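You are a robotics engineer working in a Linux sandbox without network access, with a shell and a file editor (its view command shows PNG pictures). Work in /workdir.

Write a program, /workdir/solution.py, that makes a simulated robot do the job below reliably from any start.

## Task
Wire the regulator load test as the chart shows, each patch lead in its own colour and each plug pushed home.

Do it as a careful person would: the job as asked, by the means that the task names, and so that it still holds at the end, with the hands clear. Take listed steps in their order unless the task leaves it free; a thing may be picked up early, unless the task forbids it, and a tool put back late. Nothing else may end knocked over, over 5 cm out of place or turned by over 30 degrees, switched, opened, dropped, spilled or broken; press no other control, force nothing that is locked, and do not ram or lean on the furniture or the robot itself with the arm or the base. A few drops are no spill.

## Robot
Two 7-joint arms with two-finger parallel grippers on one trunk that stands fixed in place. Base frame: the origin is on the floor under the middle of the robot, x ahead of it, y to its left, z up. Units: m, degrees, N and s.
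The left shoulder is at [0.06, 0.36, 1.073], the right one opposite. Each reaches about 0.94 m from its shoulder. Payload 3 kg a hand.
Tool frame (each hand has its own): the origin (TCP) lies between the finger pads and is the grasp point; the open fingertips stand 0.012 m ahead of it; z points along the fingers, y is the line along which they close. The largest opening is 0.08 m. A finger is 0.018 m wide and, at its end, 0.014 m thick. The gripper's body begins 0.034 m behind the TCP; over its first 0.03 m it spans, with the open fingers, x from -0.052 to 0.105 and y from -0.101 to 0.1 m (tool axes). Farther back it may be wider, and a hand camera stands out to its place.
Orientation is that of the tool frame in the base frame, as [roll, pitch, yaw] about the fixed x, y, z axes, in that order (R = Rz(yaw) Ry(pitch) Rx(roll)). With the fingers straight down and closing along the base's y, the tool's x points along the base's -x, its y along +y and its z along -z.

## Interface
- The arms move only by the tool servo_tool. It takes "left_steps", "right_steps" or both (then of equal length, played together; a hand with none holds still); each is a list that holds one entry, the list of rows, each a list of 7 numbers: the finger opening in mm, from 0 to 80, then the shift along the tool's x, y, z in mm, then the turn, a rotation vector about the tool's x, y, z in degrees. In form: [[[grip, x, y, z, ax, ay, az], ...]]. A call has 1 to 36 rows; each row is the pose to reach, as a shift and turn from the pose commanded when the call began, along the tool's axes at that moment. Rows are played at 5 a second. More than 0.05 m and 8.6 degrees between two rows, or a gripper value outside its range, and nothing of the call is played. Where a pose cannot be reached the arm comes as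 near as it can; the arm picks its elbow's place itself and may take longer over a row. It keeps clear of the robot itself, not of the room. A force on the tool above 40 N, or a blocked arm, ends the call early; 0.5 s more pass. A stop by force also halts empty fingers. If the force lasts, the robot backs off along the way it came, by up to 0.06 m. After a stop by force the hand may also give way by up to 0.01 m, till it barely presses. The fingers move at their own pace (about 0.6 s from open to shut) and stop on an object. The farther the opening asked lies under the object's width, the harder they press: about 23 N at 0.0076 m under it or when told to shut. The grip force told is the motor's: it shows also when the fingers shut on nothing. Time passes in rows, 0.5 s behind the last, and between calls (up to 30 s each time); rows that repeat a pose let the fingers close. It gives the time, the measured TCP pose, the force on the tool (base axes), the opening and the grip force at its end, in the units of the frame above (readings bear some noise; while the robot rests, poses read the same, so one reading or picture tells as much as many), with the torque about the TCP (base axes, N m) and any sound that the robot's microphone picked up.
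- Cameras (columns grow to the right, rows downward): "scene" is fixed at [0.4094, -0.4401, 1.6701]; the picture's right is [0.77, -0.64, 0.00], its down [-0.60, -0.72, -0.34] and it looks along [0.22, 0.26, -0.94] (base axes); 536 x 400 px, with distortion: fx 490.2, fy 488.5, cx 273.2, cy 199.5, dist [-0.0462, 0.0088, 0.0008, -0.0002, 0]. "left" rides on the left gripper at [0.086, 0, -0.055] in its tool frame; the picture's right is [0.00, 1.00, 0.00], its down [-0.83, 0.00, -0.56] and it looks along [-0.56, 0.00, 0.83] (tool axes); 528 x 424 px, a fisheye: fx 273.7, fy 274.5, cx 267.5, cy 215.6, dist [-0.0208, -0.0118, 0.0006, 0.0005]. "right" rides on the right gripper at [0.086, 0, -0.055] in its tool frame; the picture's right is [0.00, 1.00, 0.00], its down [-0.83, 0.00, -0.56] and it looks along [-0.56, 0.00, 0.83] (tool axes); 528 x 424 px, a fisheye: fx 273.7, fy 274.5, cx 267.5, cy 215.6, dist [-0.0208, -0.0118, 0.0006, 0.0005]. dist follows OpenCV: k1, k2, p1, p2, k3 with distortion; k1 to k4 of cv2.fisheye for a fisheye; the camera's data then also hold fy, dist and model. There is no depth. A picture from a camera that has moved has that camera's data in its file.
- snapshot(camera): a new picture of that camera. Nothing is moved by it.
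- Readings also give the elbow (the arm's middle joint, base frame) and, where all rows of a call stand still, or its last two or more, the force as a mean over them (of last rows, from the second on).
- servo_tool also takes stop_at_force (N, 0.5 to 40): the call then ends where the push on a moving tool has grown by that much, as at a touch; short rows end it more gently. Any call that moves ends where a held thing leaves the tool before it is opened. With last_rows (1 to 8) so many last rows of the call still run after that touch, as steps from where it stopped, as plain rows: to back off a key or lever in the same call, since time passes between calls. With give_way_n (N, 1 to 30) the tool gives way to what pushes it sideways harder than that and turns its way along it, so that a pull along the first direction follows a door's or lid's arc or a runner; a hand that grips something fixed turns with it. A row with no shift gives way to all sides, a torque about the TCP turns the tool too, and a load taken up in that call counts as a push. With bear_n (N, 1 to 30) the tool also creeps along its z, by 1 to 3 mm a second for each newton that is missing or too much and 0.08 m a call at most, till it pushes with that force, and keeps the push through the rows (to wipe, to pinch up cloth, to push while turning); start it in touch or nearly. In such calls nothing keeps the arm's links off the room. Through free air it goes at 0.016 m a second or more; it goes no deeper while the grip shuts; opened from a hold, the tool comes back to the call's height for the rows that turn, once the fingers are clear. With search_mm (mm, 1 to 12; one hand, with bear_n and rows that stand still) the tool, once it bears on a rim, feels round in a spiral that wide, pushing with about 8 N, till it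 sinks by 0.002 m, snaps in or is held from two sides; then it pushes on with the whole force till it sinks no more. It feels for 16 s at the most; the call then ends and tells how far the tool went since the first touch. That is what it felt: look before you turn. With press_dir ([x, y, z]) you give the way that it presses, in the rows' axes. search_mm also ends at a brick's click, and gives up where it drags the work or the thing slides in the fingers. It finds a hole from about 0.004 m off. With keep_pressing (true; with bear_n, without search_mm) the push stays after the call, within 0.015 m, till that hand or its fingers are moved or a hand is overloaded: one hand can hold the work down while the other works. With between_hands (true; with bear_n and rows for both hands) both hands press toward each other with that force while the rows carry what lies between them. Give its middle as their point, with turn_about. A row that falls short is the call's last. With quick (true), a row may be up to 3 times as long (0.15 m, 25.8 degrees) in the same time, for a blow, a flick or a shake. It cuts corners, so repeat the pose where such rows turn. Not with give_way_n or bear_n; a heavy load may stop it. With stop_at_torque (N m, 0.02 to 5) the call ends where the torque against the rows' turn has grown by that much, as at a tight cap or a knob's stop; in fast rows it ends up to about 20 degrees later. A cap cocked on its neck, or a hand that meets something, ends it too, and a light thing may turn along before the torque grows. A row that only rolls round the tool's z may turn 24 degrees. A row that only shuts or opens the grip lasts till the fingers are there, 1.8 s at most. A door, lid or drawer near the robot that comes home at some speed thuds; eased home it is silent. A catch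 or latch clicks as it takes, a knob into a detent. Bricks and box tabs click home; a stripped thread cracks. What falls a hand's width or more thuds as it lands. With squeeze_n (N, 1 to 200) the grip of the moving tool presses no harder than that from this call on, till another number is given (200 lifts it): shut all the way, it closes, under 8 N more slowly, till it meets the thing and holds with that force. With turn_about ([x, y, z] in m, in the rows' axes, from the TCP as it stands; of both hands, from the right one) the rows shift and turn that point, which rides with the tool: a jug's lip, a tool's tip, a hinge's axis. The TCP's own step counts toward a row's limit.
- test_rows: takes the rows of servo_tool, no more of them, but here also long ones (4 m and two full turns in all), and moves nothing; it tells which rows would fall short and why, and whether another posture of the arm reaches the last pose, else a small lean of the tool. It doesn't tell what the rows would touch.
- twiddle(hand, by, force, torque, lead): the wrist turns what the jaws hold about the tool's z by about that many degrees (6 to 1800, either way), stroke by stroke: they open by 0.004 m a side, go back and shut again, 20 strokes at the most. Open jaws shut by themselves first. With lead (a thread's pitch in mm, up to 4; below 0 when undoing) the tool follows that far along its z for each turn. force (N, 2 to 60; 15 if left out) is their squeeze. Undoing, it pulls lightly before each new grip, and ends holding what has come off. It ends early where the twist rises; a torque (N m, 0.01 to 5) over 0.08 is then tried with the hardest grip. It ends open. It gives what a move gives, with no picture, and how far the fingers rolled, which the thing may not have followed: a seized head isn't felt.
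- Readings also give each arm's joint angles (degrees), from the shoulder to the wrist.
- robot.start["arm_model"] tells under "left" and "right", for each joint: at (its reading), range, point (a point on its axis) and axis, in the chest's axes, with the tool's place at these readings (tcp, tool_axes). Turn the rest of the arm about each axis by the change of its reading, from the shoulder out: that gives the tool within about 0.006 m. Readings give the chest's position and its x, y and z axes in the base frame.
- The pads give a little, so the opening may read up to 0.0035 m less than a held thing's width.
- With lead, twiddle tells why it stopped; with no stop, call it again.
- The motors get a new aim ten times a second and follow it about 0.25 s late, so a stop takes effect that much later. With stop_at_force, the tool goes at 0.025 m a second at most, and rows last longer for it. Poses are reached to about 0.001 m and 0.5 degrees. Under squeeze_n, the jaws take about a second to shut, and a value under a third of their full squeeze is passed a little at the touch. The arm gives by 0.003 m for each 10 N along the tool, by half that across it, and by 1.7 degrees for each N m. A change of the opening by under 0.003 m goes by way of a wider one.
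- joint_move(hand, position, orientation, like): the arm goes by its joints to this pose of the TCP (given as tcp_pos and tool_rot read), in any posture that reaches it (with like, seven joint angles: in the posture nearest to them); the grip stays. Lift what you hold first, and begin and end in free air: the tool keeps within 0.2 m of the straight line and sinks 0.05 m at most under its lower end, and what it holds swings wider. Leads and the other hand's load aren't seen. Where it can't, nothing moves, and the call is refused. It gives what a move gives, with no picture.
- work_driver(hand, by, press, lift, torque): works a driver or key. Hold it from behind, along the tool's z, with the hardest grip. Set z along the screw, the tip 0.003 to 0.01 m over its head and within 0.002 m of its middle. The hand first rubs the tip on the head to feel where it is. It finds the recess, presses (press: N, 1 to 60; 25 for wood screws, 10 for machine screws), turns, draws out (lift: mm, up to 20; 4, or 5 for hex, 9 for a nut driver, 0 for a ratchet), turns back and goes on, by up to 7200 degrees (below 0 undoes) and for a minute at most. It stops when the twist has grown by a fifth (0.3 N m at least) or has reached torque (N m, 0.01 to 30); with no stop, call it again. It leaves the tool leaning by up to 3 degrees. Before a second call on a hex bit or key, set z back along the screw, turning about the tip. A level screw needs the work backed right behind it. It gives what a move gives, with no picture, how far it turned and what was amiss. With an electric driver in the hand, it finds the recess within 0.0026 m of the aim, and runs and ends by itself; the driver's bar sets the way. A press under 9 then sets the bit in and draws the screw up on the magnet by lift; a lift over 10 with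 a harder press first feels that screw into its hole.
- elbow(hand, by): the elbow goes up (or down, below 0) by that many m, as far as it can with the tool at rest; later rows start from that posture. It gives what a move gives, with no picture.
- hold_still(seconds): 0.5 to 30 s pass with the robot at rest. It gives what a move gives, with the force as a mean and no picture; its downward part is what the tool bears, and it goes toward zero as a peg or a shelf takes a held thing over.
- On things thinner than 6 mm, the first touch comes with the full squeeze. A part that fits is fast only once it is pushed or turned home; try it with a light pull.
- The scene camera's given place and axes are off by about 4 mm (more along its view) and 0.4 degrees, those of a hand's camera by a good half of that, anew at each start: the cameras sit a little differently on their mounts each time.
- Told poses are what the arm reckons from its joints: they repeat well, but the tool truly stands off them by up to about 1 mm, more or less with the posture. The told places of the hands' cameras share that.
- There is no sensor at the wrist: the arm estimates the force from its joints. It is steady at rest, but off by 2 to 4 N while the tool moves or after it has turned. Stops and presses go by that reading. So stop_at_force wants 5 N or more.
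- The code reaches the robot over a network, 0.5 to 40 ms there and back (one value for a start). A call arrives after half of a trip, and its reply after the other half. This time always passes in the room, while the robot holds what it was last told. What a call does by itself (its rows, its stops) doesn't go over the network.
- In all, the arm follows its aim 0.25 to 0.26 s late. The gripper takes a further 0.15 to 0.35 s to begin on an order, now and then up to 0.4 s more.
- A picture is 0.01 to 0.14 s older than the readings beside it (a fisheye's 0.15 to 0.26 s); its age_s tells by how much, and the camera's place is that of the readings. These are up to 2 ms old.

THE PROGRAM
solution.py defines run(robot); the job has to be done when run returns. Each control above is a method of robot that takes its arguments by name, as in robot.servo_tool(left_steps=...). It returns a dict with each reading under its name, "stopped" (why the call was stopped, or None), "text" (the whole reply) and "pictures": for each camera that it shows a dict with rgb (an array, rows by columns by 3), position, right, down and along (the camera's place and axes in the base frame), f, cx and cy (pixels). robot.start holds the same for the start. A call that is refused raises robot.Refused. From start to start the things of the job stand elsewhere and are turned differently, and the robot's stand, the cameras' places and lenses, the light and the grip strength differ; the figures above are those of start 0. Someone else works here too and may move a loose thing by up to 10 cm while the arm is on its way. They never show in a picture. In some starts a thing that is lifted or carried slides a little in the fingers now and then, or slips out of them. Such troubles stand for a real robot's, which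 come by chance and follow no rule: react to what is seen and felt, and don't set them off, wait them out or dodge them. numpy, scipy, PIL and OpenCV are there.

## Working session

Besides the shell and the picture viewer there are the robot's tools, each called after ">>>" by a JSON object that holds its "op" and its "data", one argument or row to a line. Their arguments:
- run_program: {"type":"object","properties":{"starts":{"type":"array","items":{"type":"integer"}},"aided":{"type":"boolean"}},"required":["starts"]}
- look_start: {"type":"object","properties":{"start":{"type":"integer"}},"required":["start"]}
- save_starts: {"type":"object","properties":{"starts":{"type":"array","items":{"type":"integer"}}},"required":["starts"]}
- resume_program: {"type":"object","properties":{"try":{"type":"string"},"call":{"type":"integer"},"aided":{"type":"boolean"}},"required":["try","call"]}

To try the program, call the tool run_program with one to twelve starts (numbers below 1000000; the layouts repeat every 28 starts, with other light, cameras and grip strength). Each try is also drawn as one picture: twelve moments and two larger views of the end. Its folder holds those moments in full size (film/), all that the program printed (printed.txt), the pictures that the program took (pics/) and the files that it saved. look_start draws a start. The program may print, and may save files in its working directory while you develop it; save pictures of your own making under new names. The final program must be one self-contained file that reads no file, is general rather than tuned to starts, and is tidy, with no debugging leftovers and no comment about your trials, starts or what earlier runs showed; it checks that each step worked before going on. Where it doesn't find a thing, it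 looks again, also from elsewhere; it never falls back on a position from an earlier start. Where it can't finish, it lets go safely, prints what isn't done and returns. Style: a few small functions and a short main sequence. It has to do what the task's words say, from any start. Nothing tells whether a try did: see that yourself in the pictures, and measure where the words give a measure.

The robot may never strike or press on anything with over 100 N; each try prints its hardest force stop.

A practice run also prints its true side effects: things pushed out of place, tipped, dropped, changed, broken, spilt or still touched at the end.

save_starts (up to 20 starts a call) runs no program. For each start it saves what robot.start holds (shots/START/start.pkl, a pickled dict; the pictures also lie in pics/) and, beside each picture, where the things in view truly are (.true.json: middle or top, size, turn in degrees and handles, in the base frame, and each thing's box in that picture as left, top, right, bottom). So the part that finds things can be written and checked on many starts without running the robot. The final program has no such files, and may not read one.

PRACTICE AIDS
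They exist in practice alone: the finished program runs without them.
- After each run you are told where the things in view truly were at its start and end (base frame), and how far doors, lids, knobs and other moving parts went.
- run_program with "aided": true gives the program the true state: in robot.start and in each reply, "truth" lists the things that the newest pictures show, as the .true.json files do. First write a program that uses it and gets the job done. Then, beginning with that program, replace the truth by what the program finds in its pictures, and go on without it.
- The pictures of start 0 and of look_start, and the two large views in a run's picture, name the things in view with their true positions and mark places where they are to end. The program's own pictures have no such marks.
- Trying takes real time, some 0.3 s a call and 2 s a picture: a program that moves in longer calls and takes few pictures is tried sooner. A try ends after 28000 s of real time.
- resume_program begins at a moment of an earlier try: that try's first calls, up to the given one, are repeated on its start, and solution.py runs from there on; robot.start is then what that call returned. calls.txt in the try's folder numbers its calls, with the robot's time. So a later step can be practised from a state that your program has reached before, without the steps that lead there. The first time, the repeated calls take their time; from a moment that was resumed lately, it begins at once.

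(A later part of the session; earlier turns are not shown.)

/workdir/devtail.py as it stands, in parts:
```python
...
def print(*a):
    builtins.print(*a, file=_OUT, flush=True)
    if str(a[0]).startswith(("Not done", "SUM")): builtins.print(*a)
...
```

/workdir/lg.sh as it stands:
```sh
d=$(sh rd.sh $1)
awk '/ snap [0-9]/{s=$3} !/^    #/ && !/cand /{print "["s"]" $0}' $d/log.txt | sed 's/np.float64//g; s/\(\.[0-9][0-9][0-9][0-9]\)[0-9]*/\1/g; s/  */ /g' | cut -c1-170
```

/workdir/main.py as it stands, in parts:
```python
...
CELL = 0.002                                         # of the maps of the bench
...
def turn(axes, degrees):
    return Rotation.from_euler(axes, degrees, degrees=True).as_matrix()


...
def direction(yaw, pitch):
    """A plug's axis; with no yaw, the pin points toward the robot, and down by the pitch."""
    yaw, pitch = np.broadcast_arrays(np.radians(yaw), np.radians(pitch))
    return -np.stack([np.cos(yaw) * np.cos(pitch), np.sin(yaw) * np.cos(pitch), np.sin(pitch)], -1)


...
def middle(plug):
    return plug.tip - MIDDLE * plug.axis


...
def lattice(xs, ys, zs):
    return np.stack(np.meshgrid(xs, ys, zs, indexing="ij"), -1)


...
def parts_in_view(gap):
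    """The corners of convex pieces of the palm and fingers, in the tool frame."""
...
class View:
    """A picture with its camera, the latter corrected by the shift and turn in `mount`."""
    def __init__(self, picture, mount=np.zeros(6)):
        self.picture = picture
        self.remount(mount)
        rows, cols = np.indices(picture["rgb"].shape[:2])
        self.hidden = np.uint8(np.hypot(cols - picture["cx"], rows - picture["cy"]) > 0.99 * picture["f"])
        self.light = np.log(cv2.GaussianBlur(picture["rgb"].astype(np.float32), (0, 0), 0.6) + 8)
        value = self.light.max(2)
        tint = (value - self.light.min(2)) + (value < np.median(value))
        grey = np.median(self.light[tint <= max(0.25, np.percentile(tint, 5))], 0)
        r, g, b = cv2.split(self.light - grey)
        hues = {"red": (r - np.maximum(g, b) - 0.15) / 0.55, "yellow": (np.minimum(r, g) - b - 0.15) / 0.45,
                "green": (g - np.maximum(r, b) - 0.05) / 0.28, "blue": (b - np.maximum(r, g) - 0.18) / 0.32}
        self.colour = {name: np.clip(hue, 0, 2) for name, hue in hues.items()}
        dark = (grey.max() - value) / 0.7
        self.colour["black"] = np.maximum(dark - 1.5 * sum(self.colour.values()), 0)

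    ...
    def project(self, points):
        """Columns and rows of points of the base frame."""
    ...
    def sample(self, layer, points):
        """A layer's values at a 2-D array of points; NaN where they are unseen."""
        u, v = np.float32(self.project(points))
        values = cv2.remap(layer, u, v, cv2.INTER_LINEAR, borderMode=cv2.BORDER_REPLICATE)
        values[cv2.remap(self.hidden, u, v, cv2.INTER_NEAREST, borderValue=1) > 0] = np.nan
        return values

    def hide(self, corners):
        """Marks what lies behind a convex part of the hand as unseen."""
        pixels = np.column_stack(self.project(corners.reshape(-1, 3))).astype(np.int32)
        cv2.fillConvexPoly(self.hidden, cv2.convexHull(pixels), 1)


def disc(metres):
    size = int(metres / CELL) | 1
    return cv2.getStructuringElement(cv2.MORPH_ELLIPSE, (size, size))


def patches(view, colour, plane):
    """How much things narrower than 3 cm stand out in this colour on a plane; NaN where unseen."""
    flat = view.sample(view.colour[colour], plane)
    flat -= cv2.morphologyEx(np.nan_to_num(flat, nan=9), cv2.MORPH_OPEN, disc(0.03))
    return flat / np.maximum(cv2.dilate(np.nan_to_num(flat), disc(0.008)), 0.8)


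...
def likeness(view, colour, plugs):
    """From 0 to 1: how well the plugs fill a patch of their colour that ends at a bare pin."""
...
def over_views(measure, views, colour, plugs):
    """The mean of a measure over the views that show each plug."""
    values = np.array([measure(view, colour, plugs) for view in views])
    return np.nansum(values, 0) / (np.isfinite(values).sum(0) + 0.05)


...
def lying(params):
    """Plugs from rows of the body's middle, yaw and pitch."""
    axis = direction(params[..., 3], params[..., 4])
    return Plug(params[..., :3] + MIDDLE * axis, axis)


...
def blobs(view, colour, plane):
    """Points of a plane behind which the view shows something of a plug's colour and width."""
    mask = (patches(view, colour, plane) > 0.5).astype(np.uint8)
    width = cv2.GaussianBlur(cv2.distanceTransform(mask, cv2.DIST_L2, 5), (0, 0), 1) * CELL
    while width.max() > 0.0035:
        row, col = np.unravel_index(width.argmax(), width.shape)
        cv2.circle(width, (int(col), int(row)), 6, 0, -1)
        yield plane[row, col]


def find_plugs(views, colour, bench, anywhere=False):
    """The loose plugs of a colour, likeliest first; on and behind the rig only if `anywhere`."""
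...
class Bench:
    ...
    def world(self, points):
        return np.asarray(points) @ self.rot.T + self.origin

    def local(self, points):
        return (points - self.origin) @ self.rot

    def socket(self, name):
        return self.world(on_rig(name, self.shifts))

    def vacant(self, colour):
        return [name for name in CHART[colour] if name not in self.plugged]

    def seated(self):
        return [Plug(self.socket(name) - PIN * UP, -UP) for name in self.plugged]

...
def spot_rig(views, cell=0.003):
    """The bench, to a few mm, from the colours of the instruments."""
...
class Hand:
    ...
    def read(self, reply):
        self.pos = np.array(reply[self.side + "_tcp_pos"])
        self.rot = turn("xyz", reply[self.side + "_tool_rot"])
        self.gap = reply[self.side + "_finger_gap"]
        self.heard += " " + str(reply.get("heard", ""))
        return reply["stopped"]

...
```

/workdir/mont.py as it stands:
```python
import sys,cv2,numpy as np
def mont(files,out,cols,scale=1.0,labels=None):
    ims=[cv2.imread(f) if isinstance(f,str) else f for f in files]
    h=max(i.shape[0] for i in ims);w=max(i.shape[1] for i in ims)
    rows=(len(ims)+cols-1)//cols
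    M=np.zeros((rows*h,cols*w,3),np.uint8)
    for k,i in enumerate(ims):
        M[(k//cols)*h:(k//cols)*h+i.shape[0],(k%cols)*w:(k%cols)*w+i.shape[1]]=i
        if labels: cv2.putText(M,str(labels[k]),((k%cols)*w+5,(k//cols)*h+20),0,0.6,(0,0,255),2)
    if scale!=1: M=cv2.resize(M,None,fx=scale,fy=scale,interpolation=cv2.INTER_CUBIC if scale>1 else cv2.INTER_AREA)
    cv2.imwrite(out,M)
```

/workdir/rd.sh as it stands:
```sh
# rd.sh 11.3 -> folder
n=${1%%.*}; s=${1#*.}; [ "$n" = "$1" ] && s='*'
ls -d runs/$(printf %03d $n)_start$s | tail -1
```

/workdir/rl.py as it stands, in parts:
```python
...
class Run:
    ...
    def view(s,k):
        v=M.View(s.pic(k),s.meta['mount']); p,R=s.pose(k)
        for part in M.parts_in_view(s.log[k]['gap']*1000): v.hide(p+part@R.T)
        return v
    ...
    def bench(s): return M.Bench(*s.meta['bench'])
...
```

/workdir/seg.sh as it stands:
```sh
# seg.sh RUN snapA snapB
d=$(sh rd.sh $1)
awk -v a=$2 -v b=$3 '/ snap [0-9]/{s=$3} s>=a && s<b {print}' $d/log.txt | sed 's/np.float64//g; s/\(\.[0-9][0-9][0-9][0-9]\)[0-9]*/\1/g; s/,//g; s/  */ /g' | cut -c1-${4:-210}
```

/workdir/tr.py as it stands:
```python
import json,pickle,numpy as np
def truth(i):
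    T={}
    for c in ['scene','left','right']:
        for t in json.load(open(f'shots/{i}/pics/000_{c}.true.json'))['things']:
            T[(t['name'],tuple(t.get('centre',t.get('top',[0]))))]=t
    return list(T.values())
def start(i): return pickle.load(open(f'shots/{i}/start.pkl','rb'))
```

```bash
cd /workdir && cat > t7.py <<'EOF'
"""find_plugs on the seek pairs of runs, against the truth: scores of true and false candidates."""
import sys, numpy as np, main as M, pickle, time
from rl import Run
from multiprocessing import Pool
np.set_printoptions(suppress=True,precision=3,linewidth=200)
def state(r,k):
    b=r.bench(); T={}
    for j in (k-1,k):
        for t in r.log[j]['truth']:
            if 'patch plug' in t['name'] and all(np.linalg.norm(np.subtract(t['centre'],u['centre']))>0.004 or u['name']!=t['name'] for u in T.values()): T[len(T)]=t
    loose=[]
    for t in T.values():
        s=[n for n in M.SOCKETS if np.linalg.norm(b.socket(n)+[0,0,0.011]-t['centre'])<0.006]
        if s: b.plugged.add(s[0])
        else: loose.append(t)
    return b,loose
def job(a):
    run,k=a; r=Run(run); b,loose=state(r,k); views=[r.view(k-1),r.view(k)]; out=[]
    for col in M.CHART:
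        if not b.vacant(col): continue
        C=[]; M.print=lambda *a: C.append(a) if 'cand' in a[0] else None
        t0=time.time(); M.find_plugs(views,col,b,anywhere=ANY); dt=time.time()-t0
        L=[t for t in loose if t['name'].startswith(col)]; got=set()
        for _,_,s,m,yp in C:
            if any(np.linalg.norm(m-M.middle(p))<0.0105 for p in b.seated()): continue
            d=[np.linalg.norm(m+0.002*M.direction(*yp)-t['centre']) for t in L]
            if d and min(d)<0.012:
                i=int(np.argmin(d))
                if i not in got: got.add(i); out.append(('T',run,k,col,s,round(min(d)*1000,1),b.local(m),yp))
            else: out.append(('F',run,k,col,s,0,b.local(m),yp))
        for i,t in enumerate(L):
            c=np.array(t['centre']); vis=[np.isfinite(v.sample(v.colour[col],c[None,None]))[0,0] and np.linalg.norm(v.pos-c)<0.33 for v in views]
            if i not in got and all(vis): out.append(('M',run,k,col,0,0,b.local(c),t['tilt']))
    return out
ANY=len(sys.argv)>2 and sys.argv[2]=='any'
if __name__=='__main__':
    jobs=[]
    for run in sys.argv[1].split(','):
        r=Run(run); k=8
        while k<len(r.log)-1:
            if all(r.log[j]['gap']>0.07 and r.log[j]['pos'][2]>0.93 and 'right' in r.files[j] for j in (k-1,k)): jobs.append((run,k)); k+=1
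            k+=1
    jobs=jobs[::int(sys.argv[3]) if len(sys.argv)>3 else 1]
    with Pool(2) as p: R=sum(p.map(job,jobs),[])
    for col in M.CHART:
        T=[x[4] for x in R if x[0]=='T' and x[3]==col]; F=[x[4] for x in R if x[0]=='F' and x[3]==col]
        print(col,len(T),'true pct',np.percentile(T,[0,5,25,50]) if T else '','false top',sorted(map(float,F))[::-1][:6])
    for x in R:
        if x[0]=='M' or x[0]=='T' and (x[4]<0.66 or x[5]>4) or x[0]=='F' and x[4]>0.6: print(*x)
EOF
time python3 t7.py 11.0,11.1,11.3 front 2
```

```text
black 4 true pct [0.82  0.829 0.865 0.89 ] false top [0.81, 0.63, 0.63, 0.63, 0.62, 0.62]
green 12 true pct [0.92  0.926 0.93  0.95 ] false top [0.6, 0.59, 0.58]
blue 18 true pct [0.67  0.857 0.95  0.97 ] false top [0.91, 0.89, 0.62, 0.61, 0.56, 0.51]
red 26 true pct [0.85  0.897 0.94  0.95 ] false top [0.83, 0.65, 0.61, 0.61, 0.6, 0.59]
yellow 30 true pct [0.62  0.659 0.728 0.82 ] false top [0.85, 0.85, 0.85, 0.69, 0.66, 0.64]
F 11.0 8 black 0.63 0 [-0.035 -0.153  0.767] [-107.8   32.6]
F 11.0 8 black 0.63 0 [-0.037 -0.152  0.769] [-112.5   35.4]
F 11.0 8 black 0.62 0 [-0.132  0.049  0.758] [-144.9   13.1]
F 11.0 8 black 0.62 0 [-0.027 -0.219  0.756] [81.  0.]
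F 11.0 8 black 0.62 0 [-0.027 -0.219  0.756] [81. -0.]
F 11.0 8 black 0.61 0 [-0.027 -0.219  0.756] [80.3 -0.7]
F 11.0 8 black 0.61 0 [-0.027 -0.219  0.756] [80.9  0. ]
F 11.0 8 black 0.61 0 [-0.034 -0.156  0.766] [-102.4   26. ]
F 11.0 8 red 0.61 0 [-0.19  -0.072  0.756] [159.6   3.6]
F 11.0 20 yellow 0.63 0 [-0.049  0.221  0.756] [-96.8   2.1]
F 11.0 20 yellow 0.61 0 [-0.064  0.189  0.756] [-170.9    1.5]
T 11.0 33 yellow 0.83 7.8 [-0.077  0.227  0.759] [ 22.5 -15.5]
T 11.0 33 yellow 0.8 7.8 [-0.079  0.183  0.759] [ 22.5 -17.5]
F 11.0 33 yellow 0.69 0 [-0.048  0.213  0.771] [-128.7   42.1]
F 11.0 33 yellow 0.62 0 [-0.069  0.228  0.759] [-151.1   14.8]
F 11.0 46 blue 0.62 0 [-0.076 -0.188  0.762] [-164.7  -11.3]
F 11.0 46 red 0.61 0 [-0.21  -0.11   0.756] [164.9   7. ]
T 11.0 46 yellow 0.8 6.6 [-0.078  0.184  0.759] [ 22.6 -16.3]
T 11.0 46 yellow 0.8 8.1 [-0.077  0.226  0.759] [ 24.4 -16. ]
F 11.0 46 yellow 0.64 0 [-0.045  0.224  0.764] [-120.1   24.5]
F 11.0 46 yellow 0.62 0 [-0.048  0.186  0.762] [-131.5   19.4]
F 11.0 58 yellow 0.66 0 [-0.063  0.189  0.756] [-173.     0.2]
F 11.1 14 black 0.81 0 [-0.096 -0.111  0.766] [101.8  11.8]
F 11.1 26 yellow 0.62 0 [-0.188  0.206  0.77 ] [-117.4   28.1]
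T 11.1 26 yellow 0.62 7.1 [-0.194  0.224  0.757] [167.1   4.6]
F 11.1 38 blue 0.61 0 [-0.093 -0.128  0.756] [-178.    -0.5]
F 11.1 38 yellow 0.85 0 [-0.19   0.26   0.764] [-41.4  25.9]
T 11.1 38 yellow 0.83 10.3 [-0.197  0.219  0.764] [-37.5  26.7]
F 11.1 38 yellow 0.61 0 [-0.189  0.22   0.763] [-156.2   23.9]
F 11.1 51 yellow 0.85 0 [-0.198  0.217  0.765] [-39.6  26.4]
F 11.1 51 yellow 0.85 0 [-0.198  0.217  0.765] [-42.1  27.5]
T 11.1 51 yellow 0.84 9.1 [-0.19   0.262  0.762] [-39.2  20.9]
F 11.1 51 yellow 0.64 0 [-0.188  0.218  0.764] [-149.8   25.9]
F 11.1 51 yellow 0.63 0 [-0.18   0.26   0.763] [141.3 -27.9]
F 11.1 59 red 0.83 0 [ 0.022 -0.266  0.759] [79.3 12.1]
F 11.1 59 red 0.65 0 [-0.18  -0.081  0.77 ] [120.   42.4]
F 11.3 8 black 0.63 0 [-0.137  0.05   0.757] [-154.     9.9]
M 11.3 8 black 0 0 [-0.14   0.001  0.756] 90
F 11.3 8 yellow 0.61 0 [-0.185  0.249  0.758] [141.  -16.3]
F 11.3 20 blue 0.91 0 [-0.116 -0.239  0.771] [53.  43.2]
F 11.3 20 blue 0.89 0 [-0.134 -0.279  0.77 ] [50.6 39.4]
T 11.3 20 blue 0.89 4.7 [-0.129 -0.298  0.757] [-32.2  -5.7]
T 11.3 20 blue 0.67 8.9 [-0.105 -0.261  0.758] [134.1   8.2]
M 11.3 20 yellow 0 0 [-0.196  0.257  0.756] 90
F 11.3 45 yellow 0.61 0 [-0.185  0.25   0.758] [143.5 -10.3]
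T 11.3 61 yellow 0.65 1.0 [-0.218  0.22   0.756] [-34.3   3.2]
F 11.3 61 yellow 0.63 0 [-0.185  0.249  0.758] [140.  -16.4]
real	0m28.954s
user	0m49.856s
sys	0m0.622s
```

```bash
cd /workdir && grep -n "hold_still" runs/011_start3/solution.py; sh seg.sh 11.3 18 21 200 | head -30; sh seg.sh 11.1 36 39 200 | head -20; python3 rl.py 11.3 7,8,19,20,60,61 3 0.9
```

```text
521:        self.read(self.robot.hold_still(seconds=0.6))
 #109 snap 18
 #110 t136 servo [0.6535 -0.209 0.8689] [-179.9 20.3 179.7] F [-1.1 -0.5 0.6] gap 0.0203 q [27 24 -12 127 -4 10 21] 
== black IN - True
 #111 t138 servo [0.6351 -0.1131 0.9415] [179.8 -5.2 -179.9] F [0.3 0.5 0.5] gap 0.0796 q [26 24 -4 104 4 56 20] 
 #112 t139 hold_ [0.6352 -0.1132 0.9414] [179.8 -5.2 -179.9] F [0.3 0.4 0.5] gap 0.0796 q [26 24 -4 105 4 56 20] {'seconds': 0.6} 
 #113 snap 19
 #114 t140 servo [0.635 0.0072 0.9398] [-179.9 -5.3 179.5] F [-1.3 -0.3 0.7] gap 0.0796 q [33 34 -1 89 4 62 30] 
 #115 t142 hold_ [0.6347 0.007 0.9395] [-180.0 -5.2 179.6] F [-1.6 0.3 0.2] gap 0.0796 q [33 33 -1 89 4 62 30] {'seconds': 0.6} 
 #116 snap 20
 cand green 0.96 [ 0.5383 -0.0307 0.7565] [-13.9 1.6]
 cand green 0.94 [ 0.5279 -0.0732 0.7567] [-13.4 3. ]
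 cand green 0.94 [ 0.5279 -0.0732 0.7567] [-13.4 3. ]
 cand green 0.94 [ 0.5279 -0.0732 0.7567] [-13.4 2.9]
 cand green 0.62 [ 0.548 -0.0323 0.7568] [175.6 3.7]
 cand green 0.6 [ 0.5373 -0.0748 0.7572] [174.4 5.6]
green ranked [[0.03 0.0] [0.06 1.0]] [([-0.226 0.148 0.756] [-14.0 2.0]) ([-0.237 0.106 0.757] [-13.0 3.0])]
 grasp cost 0.03 [ 0.5429 -0.0318 0.7652] gap 22 lean 38 tilt 50
 #118 t145 servo [0.52 -0.1284 0.85] [179.9 -49.9 166.1] F [-3.3 2.4 0.8] gap 0.0049 q [16 38 2 99 23 88 22] 
 #119 t146 hold_ [0.52 -0.1285 0.85] [179.9 -49.9 166.1] F [-3.4 2.3 0.8] gap 0.0049 q [16 38 2 99 23 88 22] {'seconds': 0.6} 
 #234 snap 36
 #235 t292 servo [0.5543 -0.2493 0.8699] [-179.8 20.0 -179.7] F [1.7 -0.8 -0.6] gap 0.0203 q [41 13 -26 148 2 1 14] 
== blue OUT - True
 #236 t293 servo [0.5335 -0.1896 0.9409] [179.9 -5.0 -179.9] F [0.4 -0.4 -3.0] gap 0.0801 q [44 6 -24 132 6 48 15] 
 #237 t294 hold_ [0.5335 -0.1896 0.9409] [179.8 -5.0 -179.9] F [-0.2 0.0 -3.1] gap 0.0801 q [44 6 -24 132 6 48 15] {'seconds': 0.6} 
 #238 snap 37
 #239 t295 servo [0.5343 -0.3093 0.9398] [179.8 -5.0 -179.7] F [0.1 -0.4 -2.0] gap 0.0801 q [36 2 -30 137 2 46 4] 
 #240 t297 hold_ [0.5343 -0.3093 0.9398] [-180.0 -5.1 -179.8] F [0.7 -1.0 -2.4] gap 0.0801 q [36 2 -30 137 2 47 4] {'seconds': 0.6} 
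 #241 snap 38
 cand blue 0.97 [ 0.5623 -0.3088 0.7563] [12.7 1.2]
 cand blue 0.97 [ 0.5623 -0.3088 0.7563] [12.9 1.5]
 cand blue 0.66 [ 0.5716 -0.3074 0.7561] [-178.1 0. ]
blue ranked [[0.79 0.0]] [([-0.102 -0.13 0.756] [13.0 1.0])]
 grasp cost 0.79 [ 0.5624 -0.3088 0.7674] gap 22 lean 79 tilt 10
 #243 t300 servo [0.5396 -0.2117 0.8519] [179.8 -10.2 -167.1] F [-0.5 -1.0 -2.2] gap 0.0032 q [38 19 -21 129 11 44 -4] 
 #244 t301 hold_ [0.5396 -0.2118 0.8519] [179.8 -10.2 -167.1] F [-0.6 -1.4 -2.6] gap 0.0032 q [38 19 -21 129 11 44 -4] {'seconds': 0.6} 
runs/011_start3 64 64
```

View /workdir/v/a.png

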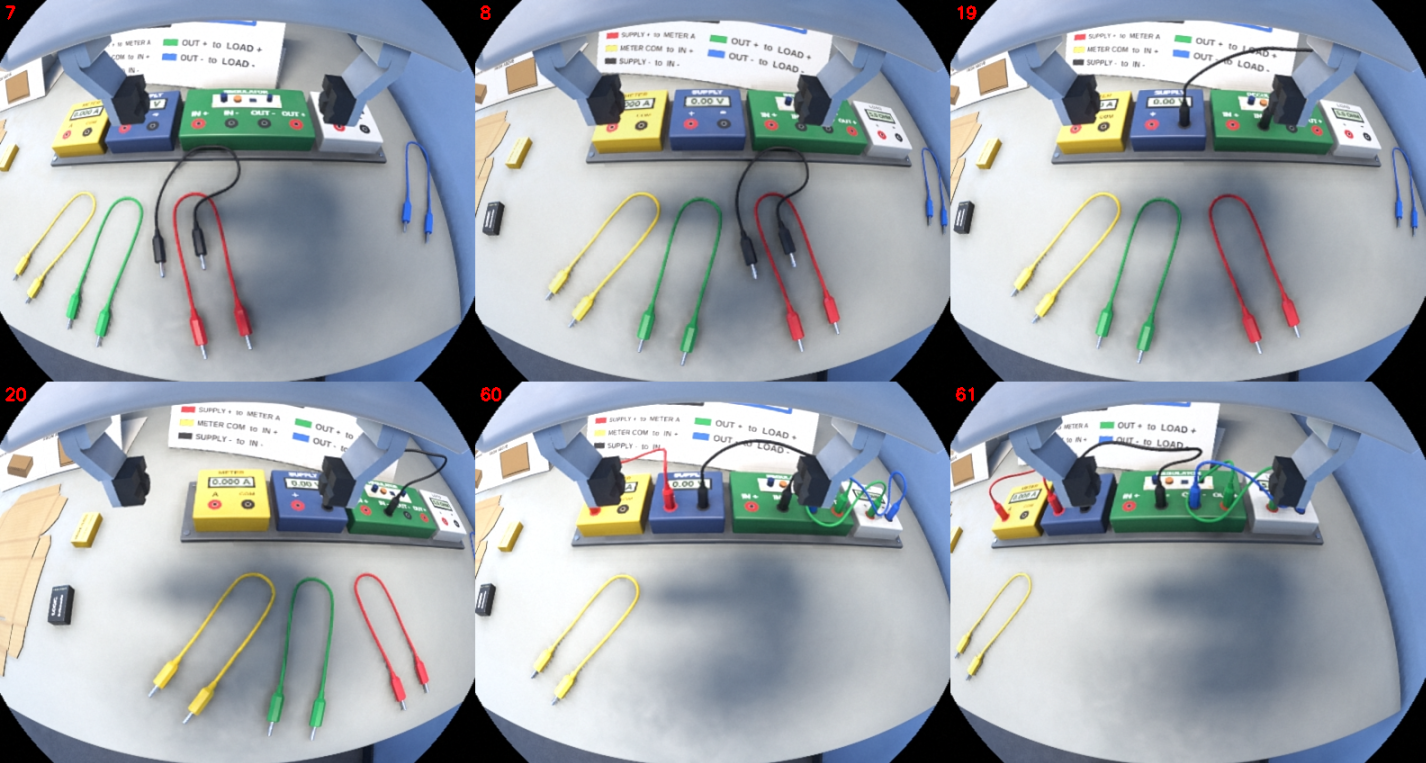

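```bash
cd /workdir && cat > t8.py <<'EOF'
"""t8.py RUN k:col,k:col  colour map and patches"""
import sys, numpy as np, cv2, main as M
from rl import Run
from mont import mont
r=Run(sys.argv[1]); b=r.bench(); ims=[]; lab=[]
g=lambda a: cv2.cvtColor(np.uint8(np.clip(np.nan_to_num(a,nan=0.2),0,1)*255),cv2.COLOR_GRAY2BGR)
for a in sys.argv[2].split(','):
    k,col=a.split(':'); v=r.view(int(k))
    ims+=[g(v.colour[col]/1.5)[::-1,::-1].copy(), cv2.resize(g(M.patches(v,col,b.plane))[::-1,::-1][100:,100:470].copy(),(528,424))]; lab+=[a,a]
mont(ims,'v/a.png',4,0.7,lab)
EOF
python3 t8.py 11.3 7:black,8:black,19:yellow,20:yellow; python3 - <<'EOF'
import sys; sys.path.insert(0,'/workdir')
from rl import *
r=Run('11.3'); v=r.view(20); b=r.bench()
for t in r.log[20]['truth']:
    if 'yellow patch plug' in t['name']:
        u,w=v.project(np.array(t['centre'])); u=int(u); w=int(w); print(v.picture['rgb'][w,u-14:u+15:2].tolist()); print(v.colour['yellow'][w,u-14:u+15:2].round(2))
EOF
```

```text
[[149, 150, 151], [142, 142, 141], [128, 128, 126], [129, 127, 118], [129, 117, 66], [215, 187, 73], [236, 201, 58], [231, 201, 65], [255, 242, 126], [255, 250, 146], [255, 251, 147], [254, 250, 136], [250, 245, 137], [208, 203, 145], [183, 181, 169]]
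[0.   0.   0.   0.   0.8  1.66 2.   1.92 1.1  0.84 0.84 0.96 0.89 0.4
 0.  ]
[[137, 140, 146], [132, 135, 138], [123, 125, 127], [121, 121, 118], [138, 130, 93], [183, 164, 71], [191, 166, 50], [216, 192, 76], [252, 230, 117], [254, 234, 122], [251, 232, 117], [253, 233, 108], [250, 234, 106], [224, 212, 132], [162, 160, 141]]
[0.   0.   0.   0.   0.41 1.38 2.   1.6  1.14 1.08 1.14 1.31 1.3  0.7
 0.  ]
```

View /workdir/v/a.png

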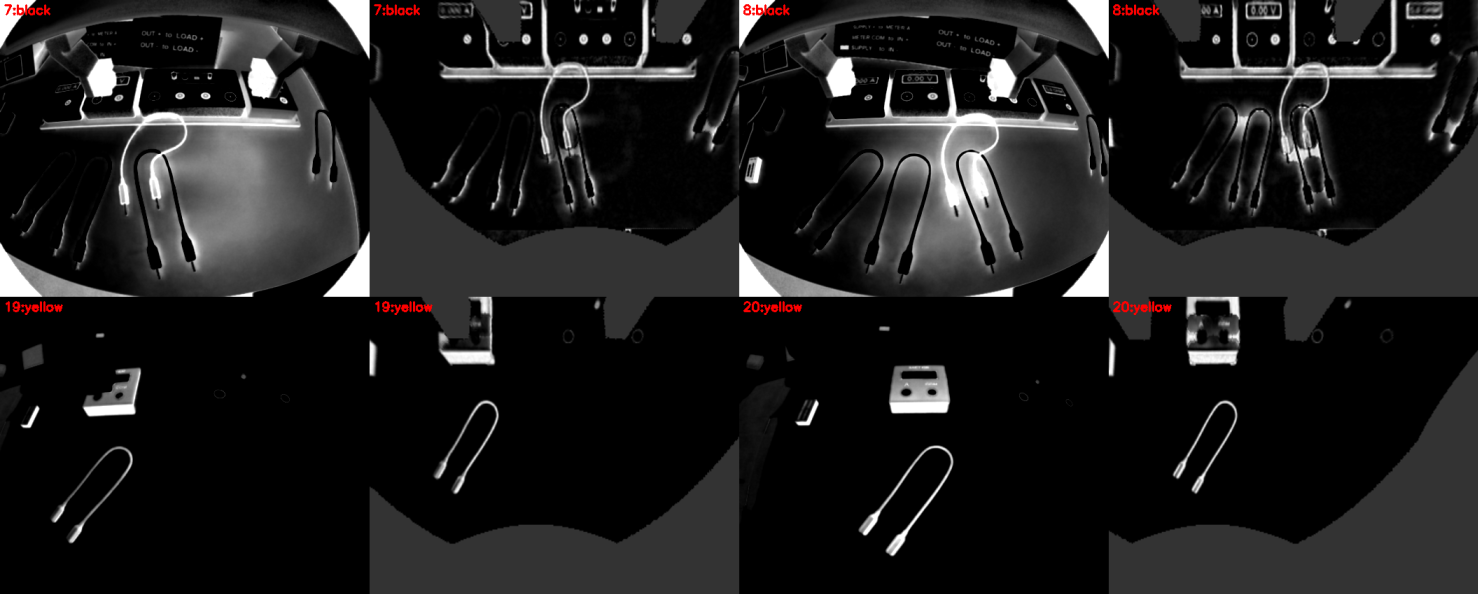

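```bash
cd /workdir && python3 - <<'EOF'
s=open('main.py').read()
s=s.replace("np.clip(hue, 0, 2) for","np.clip(hue, 0, 1.3) for")
s=s.replace("""    flat -= cv2.morphologyEx(np.nan_to_num(flat, nan=9), cv2.MORPH_OPEN, disc(0.03))
""","""    ground = cv2.morphologyEx(np.nan_to_num(flat, nan=9), cv2.MORPH_CLOSE, disc(0.008))
    flat -= cv2.morphologyEx(ground, cv2.MORPH_OPEN, disc(0.03))
""")
s=s.replace("""    mask = (patches(view, colour, plane) > 0.5).astype(np.uint8)
    width = cv2.GaussianBlur(cv2.distanceTransform(mask, cv2.DIST_L2, 5), (0, 0), 1) * CELL
    while width.max() > 0.0035:
        row, col = np.unravel_index(width.argmax(), width.shape)
        cv2.circle(width, (int(col), int(row)), 6, 0, -1)
""","""    bulk = cv2.GaussianBlur(np.clip(np.nan_to_num(patches(view, colour, plane)) * 2 - 0.4, 0, 1), (0, 0), 2)
    while bulk.max() > 0.6:
        row, col = np.unravel_index(bulk.argmax(), bulk.shape)
        cv2.circle(bulk, (int(col), int(row)), 6, 0, -1)
""")
open('main.py','w').write(s)
s=open('t7.py').read()
s=s.replace("            d=[np.linalg","            if not all(np.isfinite(M.likeness(v,col,M.lying(np.r_[m,yp][None]))[0]) for v in views): continue\n            d=[np.linalg")
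s=s.replace("x[4]>0.6:","x[4]>0.64:").replace("np.linalg.norm(v.pos-c)<0.33","np.linalg.norm(v.pos-c)<0.31")
open('t7.py','w').write(s)
EOF
time python3 t7.py 9,11.0,11.1,11.3 front 1
```

```text
black 14 true pct [0.7   0.746 0.833 0.89 ] false top [0.73, 0.69, 0.68, 0.67, 0.67, 0.66]
green 22 true pct [0.93 0.94 0.97 0.97] false top [0.62, 0.62, 0.62, 0.61, 0.61, 0.61]
blue 36 true pct [0.96  0.968 0.97  0.97 ] false top [0.64, 0.63, 0.63, 0.63, 0.63, 0.63]
red 56 true pct [0.89  0.927 0.96  0.97 ] false top [0.67, 0.65, 0.62, 0.62, 0.62, 0.62]
yellow 46 true pct [0.67  0.695 0.77  0.895] false top [0.73, 0.66, 0.66, 0.66, 0.65, 0.65]
F 9 90 yellow 0.66 0 [-0.13   0.191  0.759] [-119.8  -12.8]
F 9 90 yellow 0.66 0 [-0.113  0.214  0.775] [115.3  57.8]
F 9 109 black 0.73 0 [-0.036  0.175  0.772] [103.2  27.5]
F 9 109 black 0.69 0 [-0.029 -0.194  0.762] [-101.4   -1.3]
F 9 109 black 0.68 0 [-0.031 -0.198  0.764] [-115.6   22.3]
F 9 109 black 0.67 0 [-0.036 -0.176  0.772] [170.7  45.6]
F 11.0 14 black 0.66 0 [-0.036 -0.154  0.769] [-119.3   36.8]
F 11.0 14 black 0.65 0 [-0.036 -0.154  0.769] [-118.1   36.1]
F 11.0 14 yellow 0.73 0 [-0.039  0.188  0.765] [-135.8   29.9]
F 11.0 20 yellow 0.65 0 [-0.036  0.191  0.766] [-137.7   29.6]
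F 11.0 26 yellow 0.65 0 [-0.059  0.186  0.756] [175.   -2.2]
F 11.0 26 yellow 0.65 0 [-0.059  0.186  0.756] [175.4  -1.9]
F 11.0 64 yellow 0.66 0 [-0.063  0.188  0.756] [170.5  -0.3]
F 11.1 14 black 0.67 0 [-0.03  -0.206  0.762] [ 81.8 -23.1]
T 11.1 20 blue 0.97 4.3 [-0.138 -0.188  0.757] [-27.5  -3.4]
F 11.1 51 red 0.65 0 [-0.04  -0.187  0.768] [155.   27.3]
F 11.1 55 red 0.67 0 [-0.139 -0.006  0.756] [125.3   3.2]
real	1m20.773s
user	2m34.555s
sys	0m1.382s
```

```bash
cd /workdir && python3 - <<'EOF'
s=open('main.py').read()
s=s.replace("(np.minimum(r, g) - b - 0.15) / 0.45","(np.minimum(r, g) - b - 0.13) / 0.35")
open('main.py','w').write(s)
s=open('t7.py').read()
s=s.replace("            d=[np.linalg","            sh=round(float(M.over_views(M.sharpness,views,col,M.lying(np.r_[m,yp][None]))[0]),2)\n            d=[np.linalg")
s=s.replace("b.local(m),yp))","b.local(m),yp,sh))")
s=s.replace("    for x in R:\n","        print('   sharp T',np.percentile([x[8] for x in R if x[0]=='T' and x[3]==col] or [0],[0,5,25,50]),'F',np.percentile([x[8] for x in R if x[0]=='F' and x[3]==col and x[4]>0.58] or [0],[50,90,100]))\n    for x in R:\n")
open('t7.py','w').write(s)
EOF
time python3 t7.py 9,11.0,11.1,11.3 front 1
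```

```text
black 14 true pct [0.7   0.746 0.833 0.89 ] false top [0.77, 0.69, 0.69, 0.67, 0.67, 0.66]
   sharp T [0.52  0.52  0.555 0.58 ] F [0.43 0.49 0.5 ]
green 22 true pct [0.93 0.94 0.97 0.97] false top [0.62, 0.62, 0.62, 0.61, 0.61, 0.61]
   sharp T [0.52  0.52  0.532 0.55 ] F [0.34  0.378 0.4  ]
blue 36 true pct [0.96  0.968 0.97  0.97 ] false top [0.64, 0.63, 0.63, 0.63, 0.63, 0.63]
   sharp T [0.52 0.53 0.56 0.57] F [0.35 0.4  0.43]
red 56 true pct [0.89  0.927 0.96  0.97 ] false top [0.67, 0.65, 0.63, 0.62, 0.62, 0.62]
   sharp T [0.53  0.538 0.56  0.58 ] F [0.37  0.397 0.44 ]
yellow 46 true pct [0.71  0.772 0.85  0.905] false top [0.73, 0.67, 0.65, 0.65, 0.64, 0.64]
   sharp T [0.47  0.472 0.5   0.525] F [0.36  0.489 0.51 ]
F 9 71 black 0.77 0 [-0.028  0.174  0.761] [-95.6  17.8] 0.48
F 9 90 yellow 0.67 0 [-0.112  0.214  0.774] [112.3  55.8] 0.4
F 9 90 yellow 0.65 0 [-0.129  0.189  0.756] [-144.5    3.3] 0.38
F 9 109 black 0.69 0 [-0.028 -0.199  0.759] [-105.2    4.7] 0.4
F 9 109 black 0.69 0 [-0.027 -0.198  0.759] [-102.3   -0.5] 0.41
F 9 109 black 0.67 0 [-0.036 -0.176  0.773] [170.2  45.7] 0.43
F 11.0 14 black 0.66 0 [-0.036 -0.154  0.769] [-119.3   36.8] 0.46
F 11.0 14 black 0.65 0 [-0.036 -0.154  0.769] [-118.1   36.1] 0.47
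F 11.0 14 yellow 0.73 0 [-0.039  0.189  0.765] [-135.3   29.3] 0.49
F 11.0 64 yellow 0.65 0 [-0.062  0.19   0.757] [-169.1   -6.7] 0.43
F 11.1 14 black 0.67 0 [-0.031 -0.205  0.763] [ 80.  -25.7] 0.38
T 11.1 20 blue 0.97 4.3 [-0.138 -0.188  0.757] [-27.1  -2.8] 0.56
F 11.1 51 red 0.65 0 [-0.041 -0.187  0.77 ] [154.6  28.4] 0.44
F 11.1 55 red 0.67 0 [-0.139 -0.006  0.756] [125.2   3.2] 0.4
real	1m24.737s
user	2m40.713s
sys	0m1.178s
```

```bash
cd /workdir && cat > t9.py <<'EOF'
import sys, numpy as np, cv2, main as M
from tr import *
from mont import mont
ims=[]; ks=[int(a) for a in sys.argv[1].split(',')]
for i in ks:
    S=start(i); V={c:M.View(p) for c,p in S['pictures'].items()}; b=M.spot_rig(list(V.values()))
    P=b.world(M.lattice(np.arange(0.06,-0.29,-0.001),np.arange(0.33,-0.37,-0.001),0.755)[:,:,0])
    out=None; best=None
    for c in ('scene','left','right'):
        v=V[c]
        if c!='scene':
            p=np.array(S[c+'_tcp_pos']); R=M.turn('xyz',S[c+'_tool_rot'])
            for part in M.parts_in_view(80): v.hide(p+part@R.T)
        im=v.sample(S['pictures'][c]['rgb'].astype(np.float32),P); d=np.linalg.norm(P-v.pos,axis=-1)/v.picture['f']*(1.3 if c=='scene' else 1); d[np.isnan(im[...,0])]=9
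        if out is None: out,best=im,d
        else: m=d<best; out[m]=im[m]; best[m]=d[m]
    ims.append(np.uint8(np.nan_to_num(out))[...,::-1].copy())
mont(ims,'v/a.png',3,0.72,ks)
EOF
python3 t9.py 1,2,4,5,8,10,12,17,19,22,23,24,25,26,20
```

```text
(no output)
```

View /workdir/v/a.png

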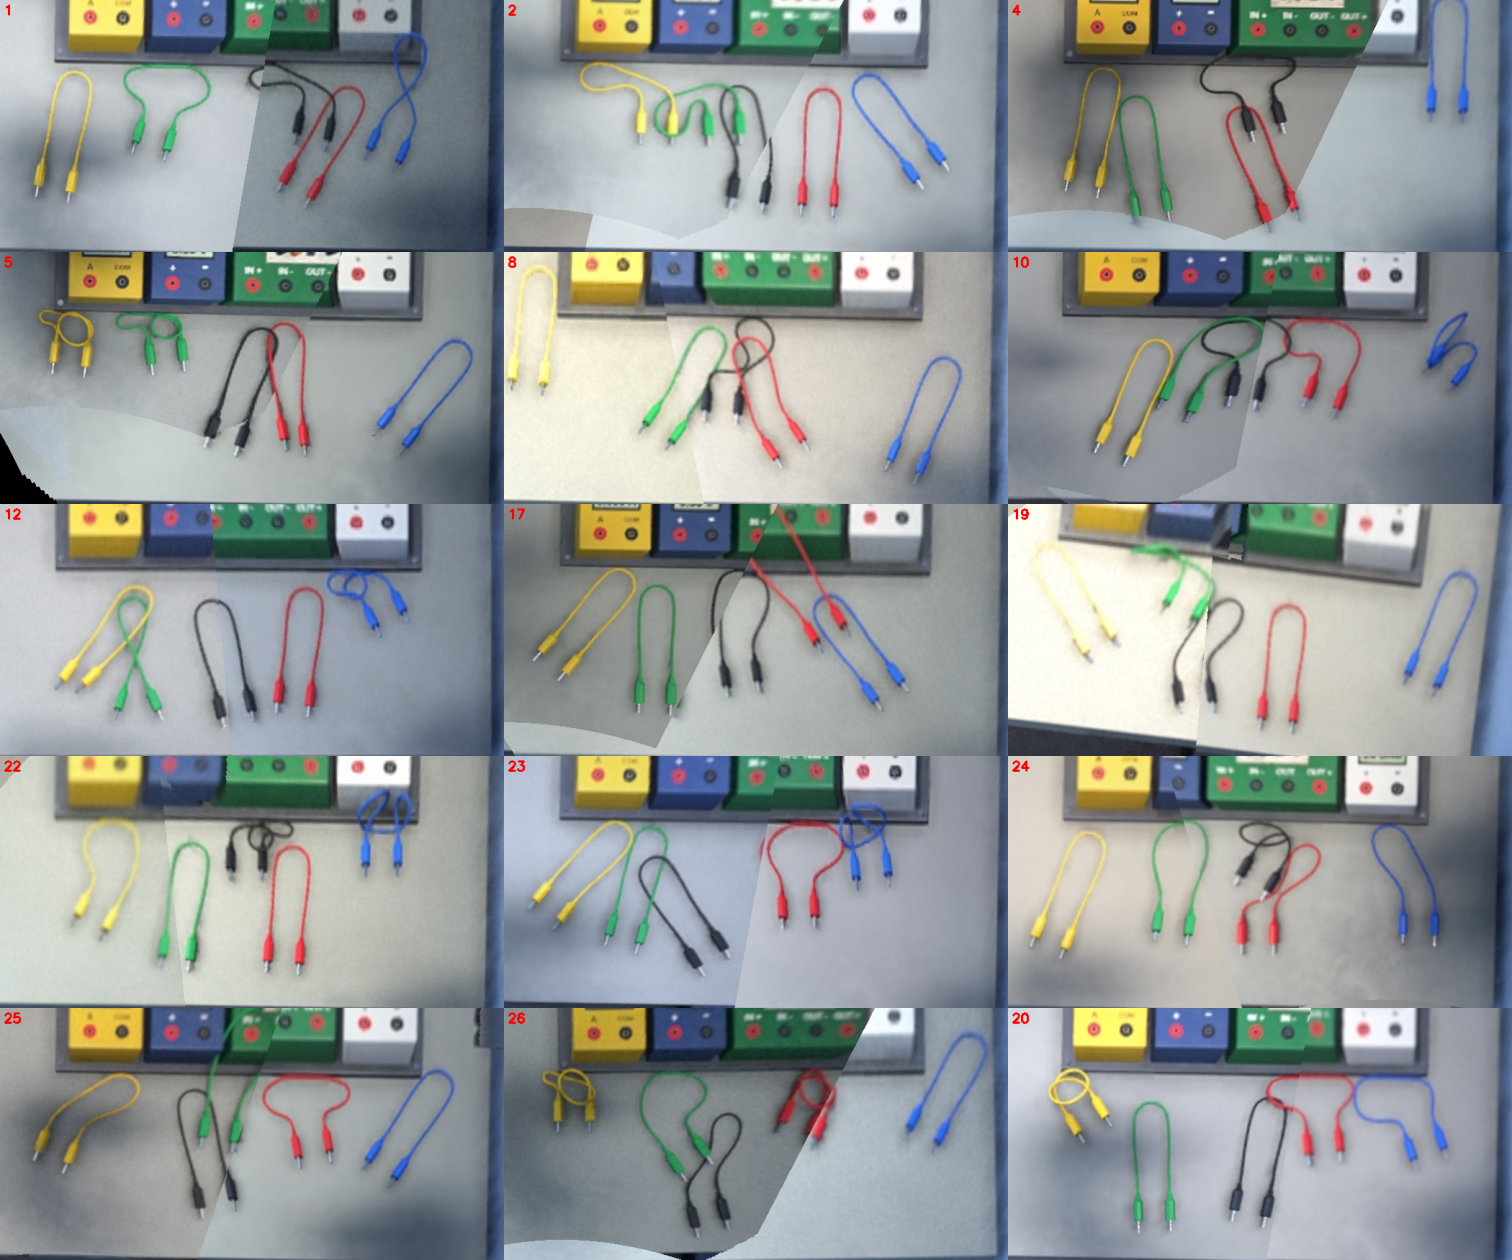

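```bash
cd /workdir && python3 - <<'EOF'
from rl import *
for run in ('11.0','11.1','11.3'):
    r=Run(run); b=r.bench(); H={}
    for k,l in enumerate(r.log):
        for t in l['truth'] or []:
            if 'patch plug' in t['name']:
                for n in M.SOCKETS:
                    if np.linalg.norm(b.socket(n)+[0,0,0.011]-t['centre'])<0.006: H.setdefault(n,[]).append((k,t['centre'][2],t.get('tilt')))
    for n,h in H.items(): print(run,n,h[0][0],sorted(set(x[1:] for x in h)))
EOF
grep -h -i -E "pop|thud" runs/011*/log.txt runs/009*/log.txt | cut -c1-260; sh lg.sh 11.1 | grep -E "pushed|==" 
```

```text
11.0 SUPPLY - 12 [(0.799, 0), (0.799, 1)]
11.0 IN - 18 [(0.799, 0)]
11.0 OUT + 24 [(0.799, 0)]
11.0 LOAD + 37 [(0.799, 0)]
11.0 LOAD - 44 [(0.799, 0), (0.799, 1)]
11.0 OUT - 50 [(0.799, 0)]
11.0 METER A 56 [(0.799, 0), (0.799, 1)]
11.0 SUPPLY + 62 [(0.799, 1), (0.799, 2)]
11.0 IN + 68 [(0.799, 1), (0.799, 2)]
11.0 METER COM 79 [(0.799, 1)]
11.1 SUPPLY - 12 [(0.799, 0), (0.799, 1)]
11.1 IN - 18 [(0.799, 0)]
11.1 LOAD + 24 [(0.799, 0), (0.8, 1)]
11.1 OUT + 30 [(0.799, 0)]
11.1 OUT - 36 [(0.799, 0), (0.8, 1)]
11.1 LOAD - 49 [(0.799, 1), (0.8, 1)]
11.1 METER A 63 [(0.799, 0), (0.799, 1)]
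11.1 SUPPLY + 69 [(0.799, 1)]
11.1 IN + 75 [(0.799, 0)]
11.1 METER COM 81 [(0.799, 1)]
11.3 SUPPLY - 12 [(0.799, 0), (0.799, 1)]
11.3 IN - 18 [(0.799, 0)]
11.3 OUT + 24 [(0.799, 0), (0.799, 1)]
11.3 LOAD + 30 [(0.799, 0), (0.799, 1)]
11.3 OUT - 37 [(0.799, 0)]
11.3 LOAD - 43 [(0.799, 0)]
11.3 SUPPLY + 49 [(0.799, 0)]
11.3 METER A 55 [(0.799, 1)]
    #360 t431 servo [0.5193, -0.0708, 0.8451] [-179.8, 4.1, -179.8] F [0.6, 1.3, 2.2] gap 0.0 q [26, 20, 6, 131, -10, 26, 40]  thud stopped in row 12 (right hand): the held thing left the tool; the commanded pose is now th 
    #392 t468 servo [0.5189, -0.0504, 0.8441] [-179.9, 1.6, -179.8] F [-0.8, 0.5, 0.7] gap 0.0 q [32, 22, 2, 128, -4, 30, 37]  thud stopped in row 7 (right hand): the held thing left the tool; the commanded pose is now the 
[11] pushed 15.5 snap [ 0.6643 -0.1108 0.7725]
[12]== black SUPPLY - True
[17] pushed 15.6 snap [ 0.6646 -0.2097 0.7724]
[18]== black IN - True
[23] pushed 10.6 [ 0.6646 -0.3492 0.7774]
[23] pushed 15.3 snap [ 0.6638 -0.3492 0.7727]
[24]== green LOAD + True
[29] pushed 15.3 snap [ 0.661 -0.2899 0.7727]
[30]== green OUT + True
[35] pushed 15.6 snap [ 0.6642 -0.2503 0.7724]
[36]== blue OUT - True
[43]== blue LOAD - False
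[48] pushed 15.8 snap [ 0.6658 -0.3892 0.7722]
[49]== blue LOAD - True
[53]== red METER A False
[57]== red METER A False
[62] pushed 16.2 snap [0.6647 0.0313 0.7718]
[63]== red METER A True
[68] pushed 15.1 snap [ 0.6646 -0.0709 0.7729]
[69]== red SUPPLY + True
[74] pushed 16.0 snap [ 0.6645 -0.1698 0.772 ]
[75]== yellow IN + True
[80] pushed 15.4 snap [ 0.6641 -0.0088 0.7726]
[81]== yellow METER COM True
```

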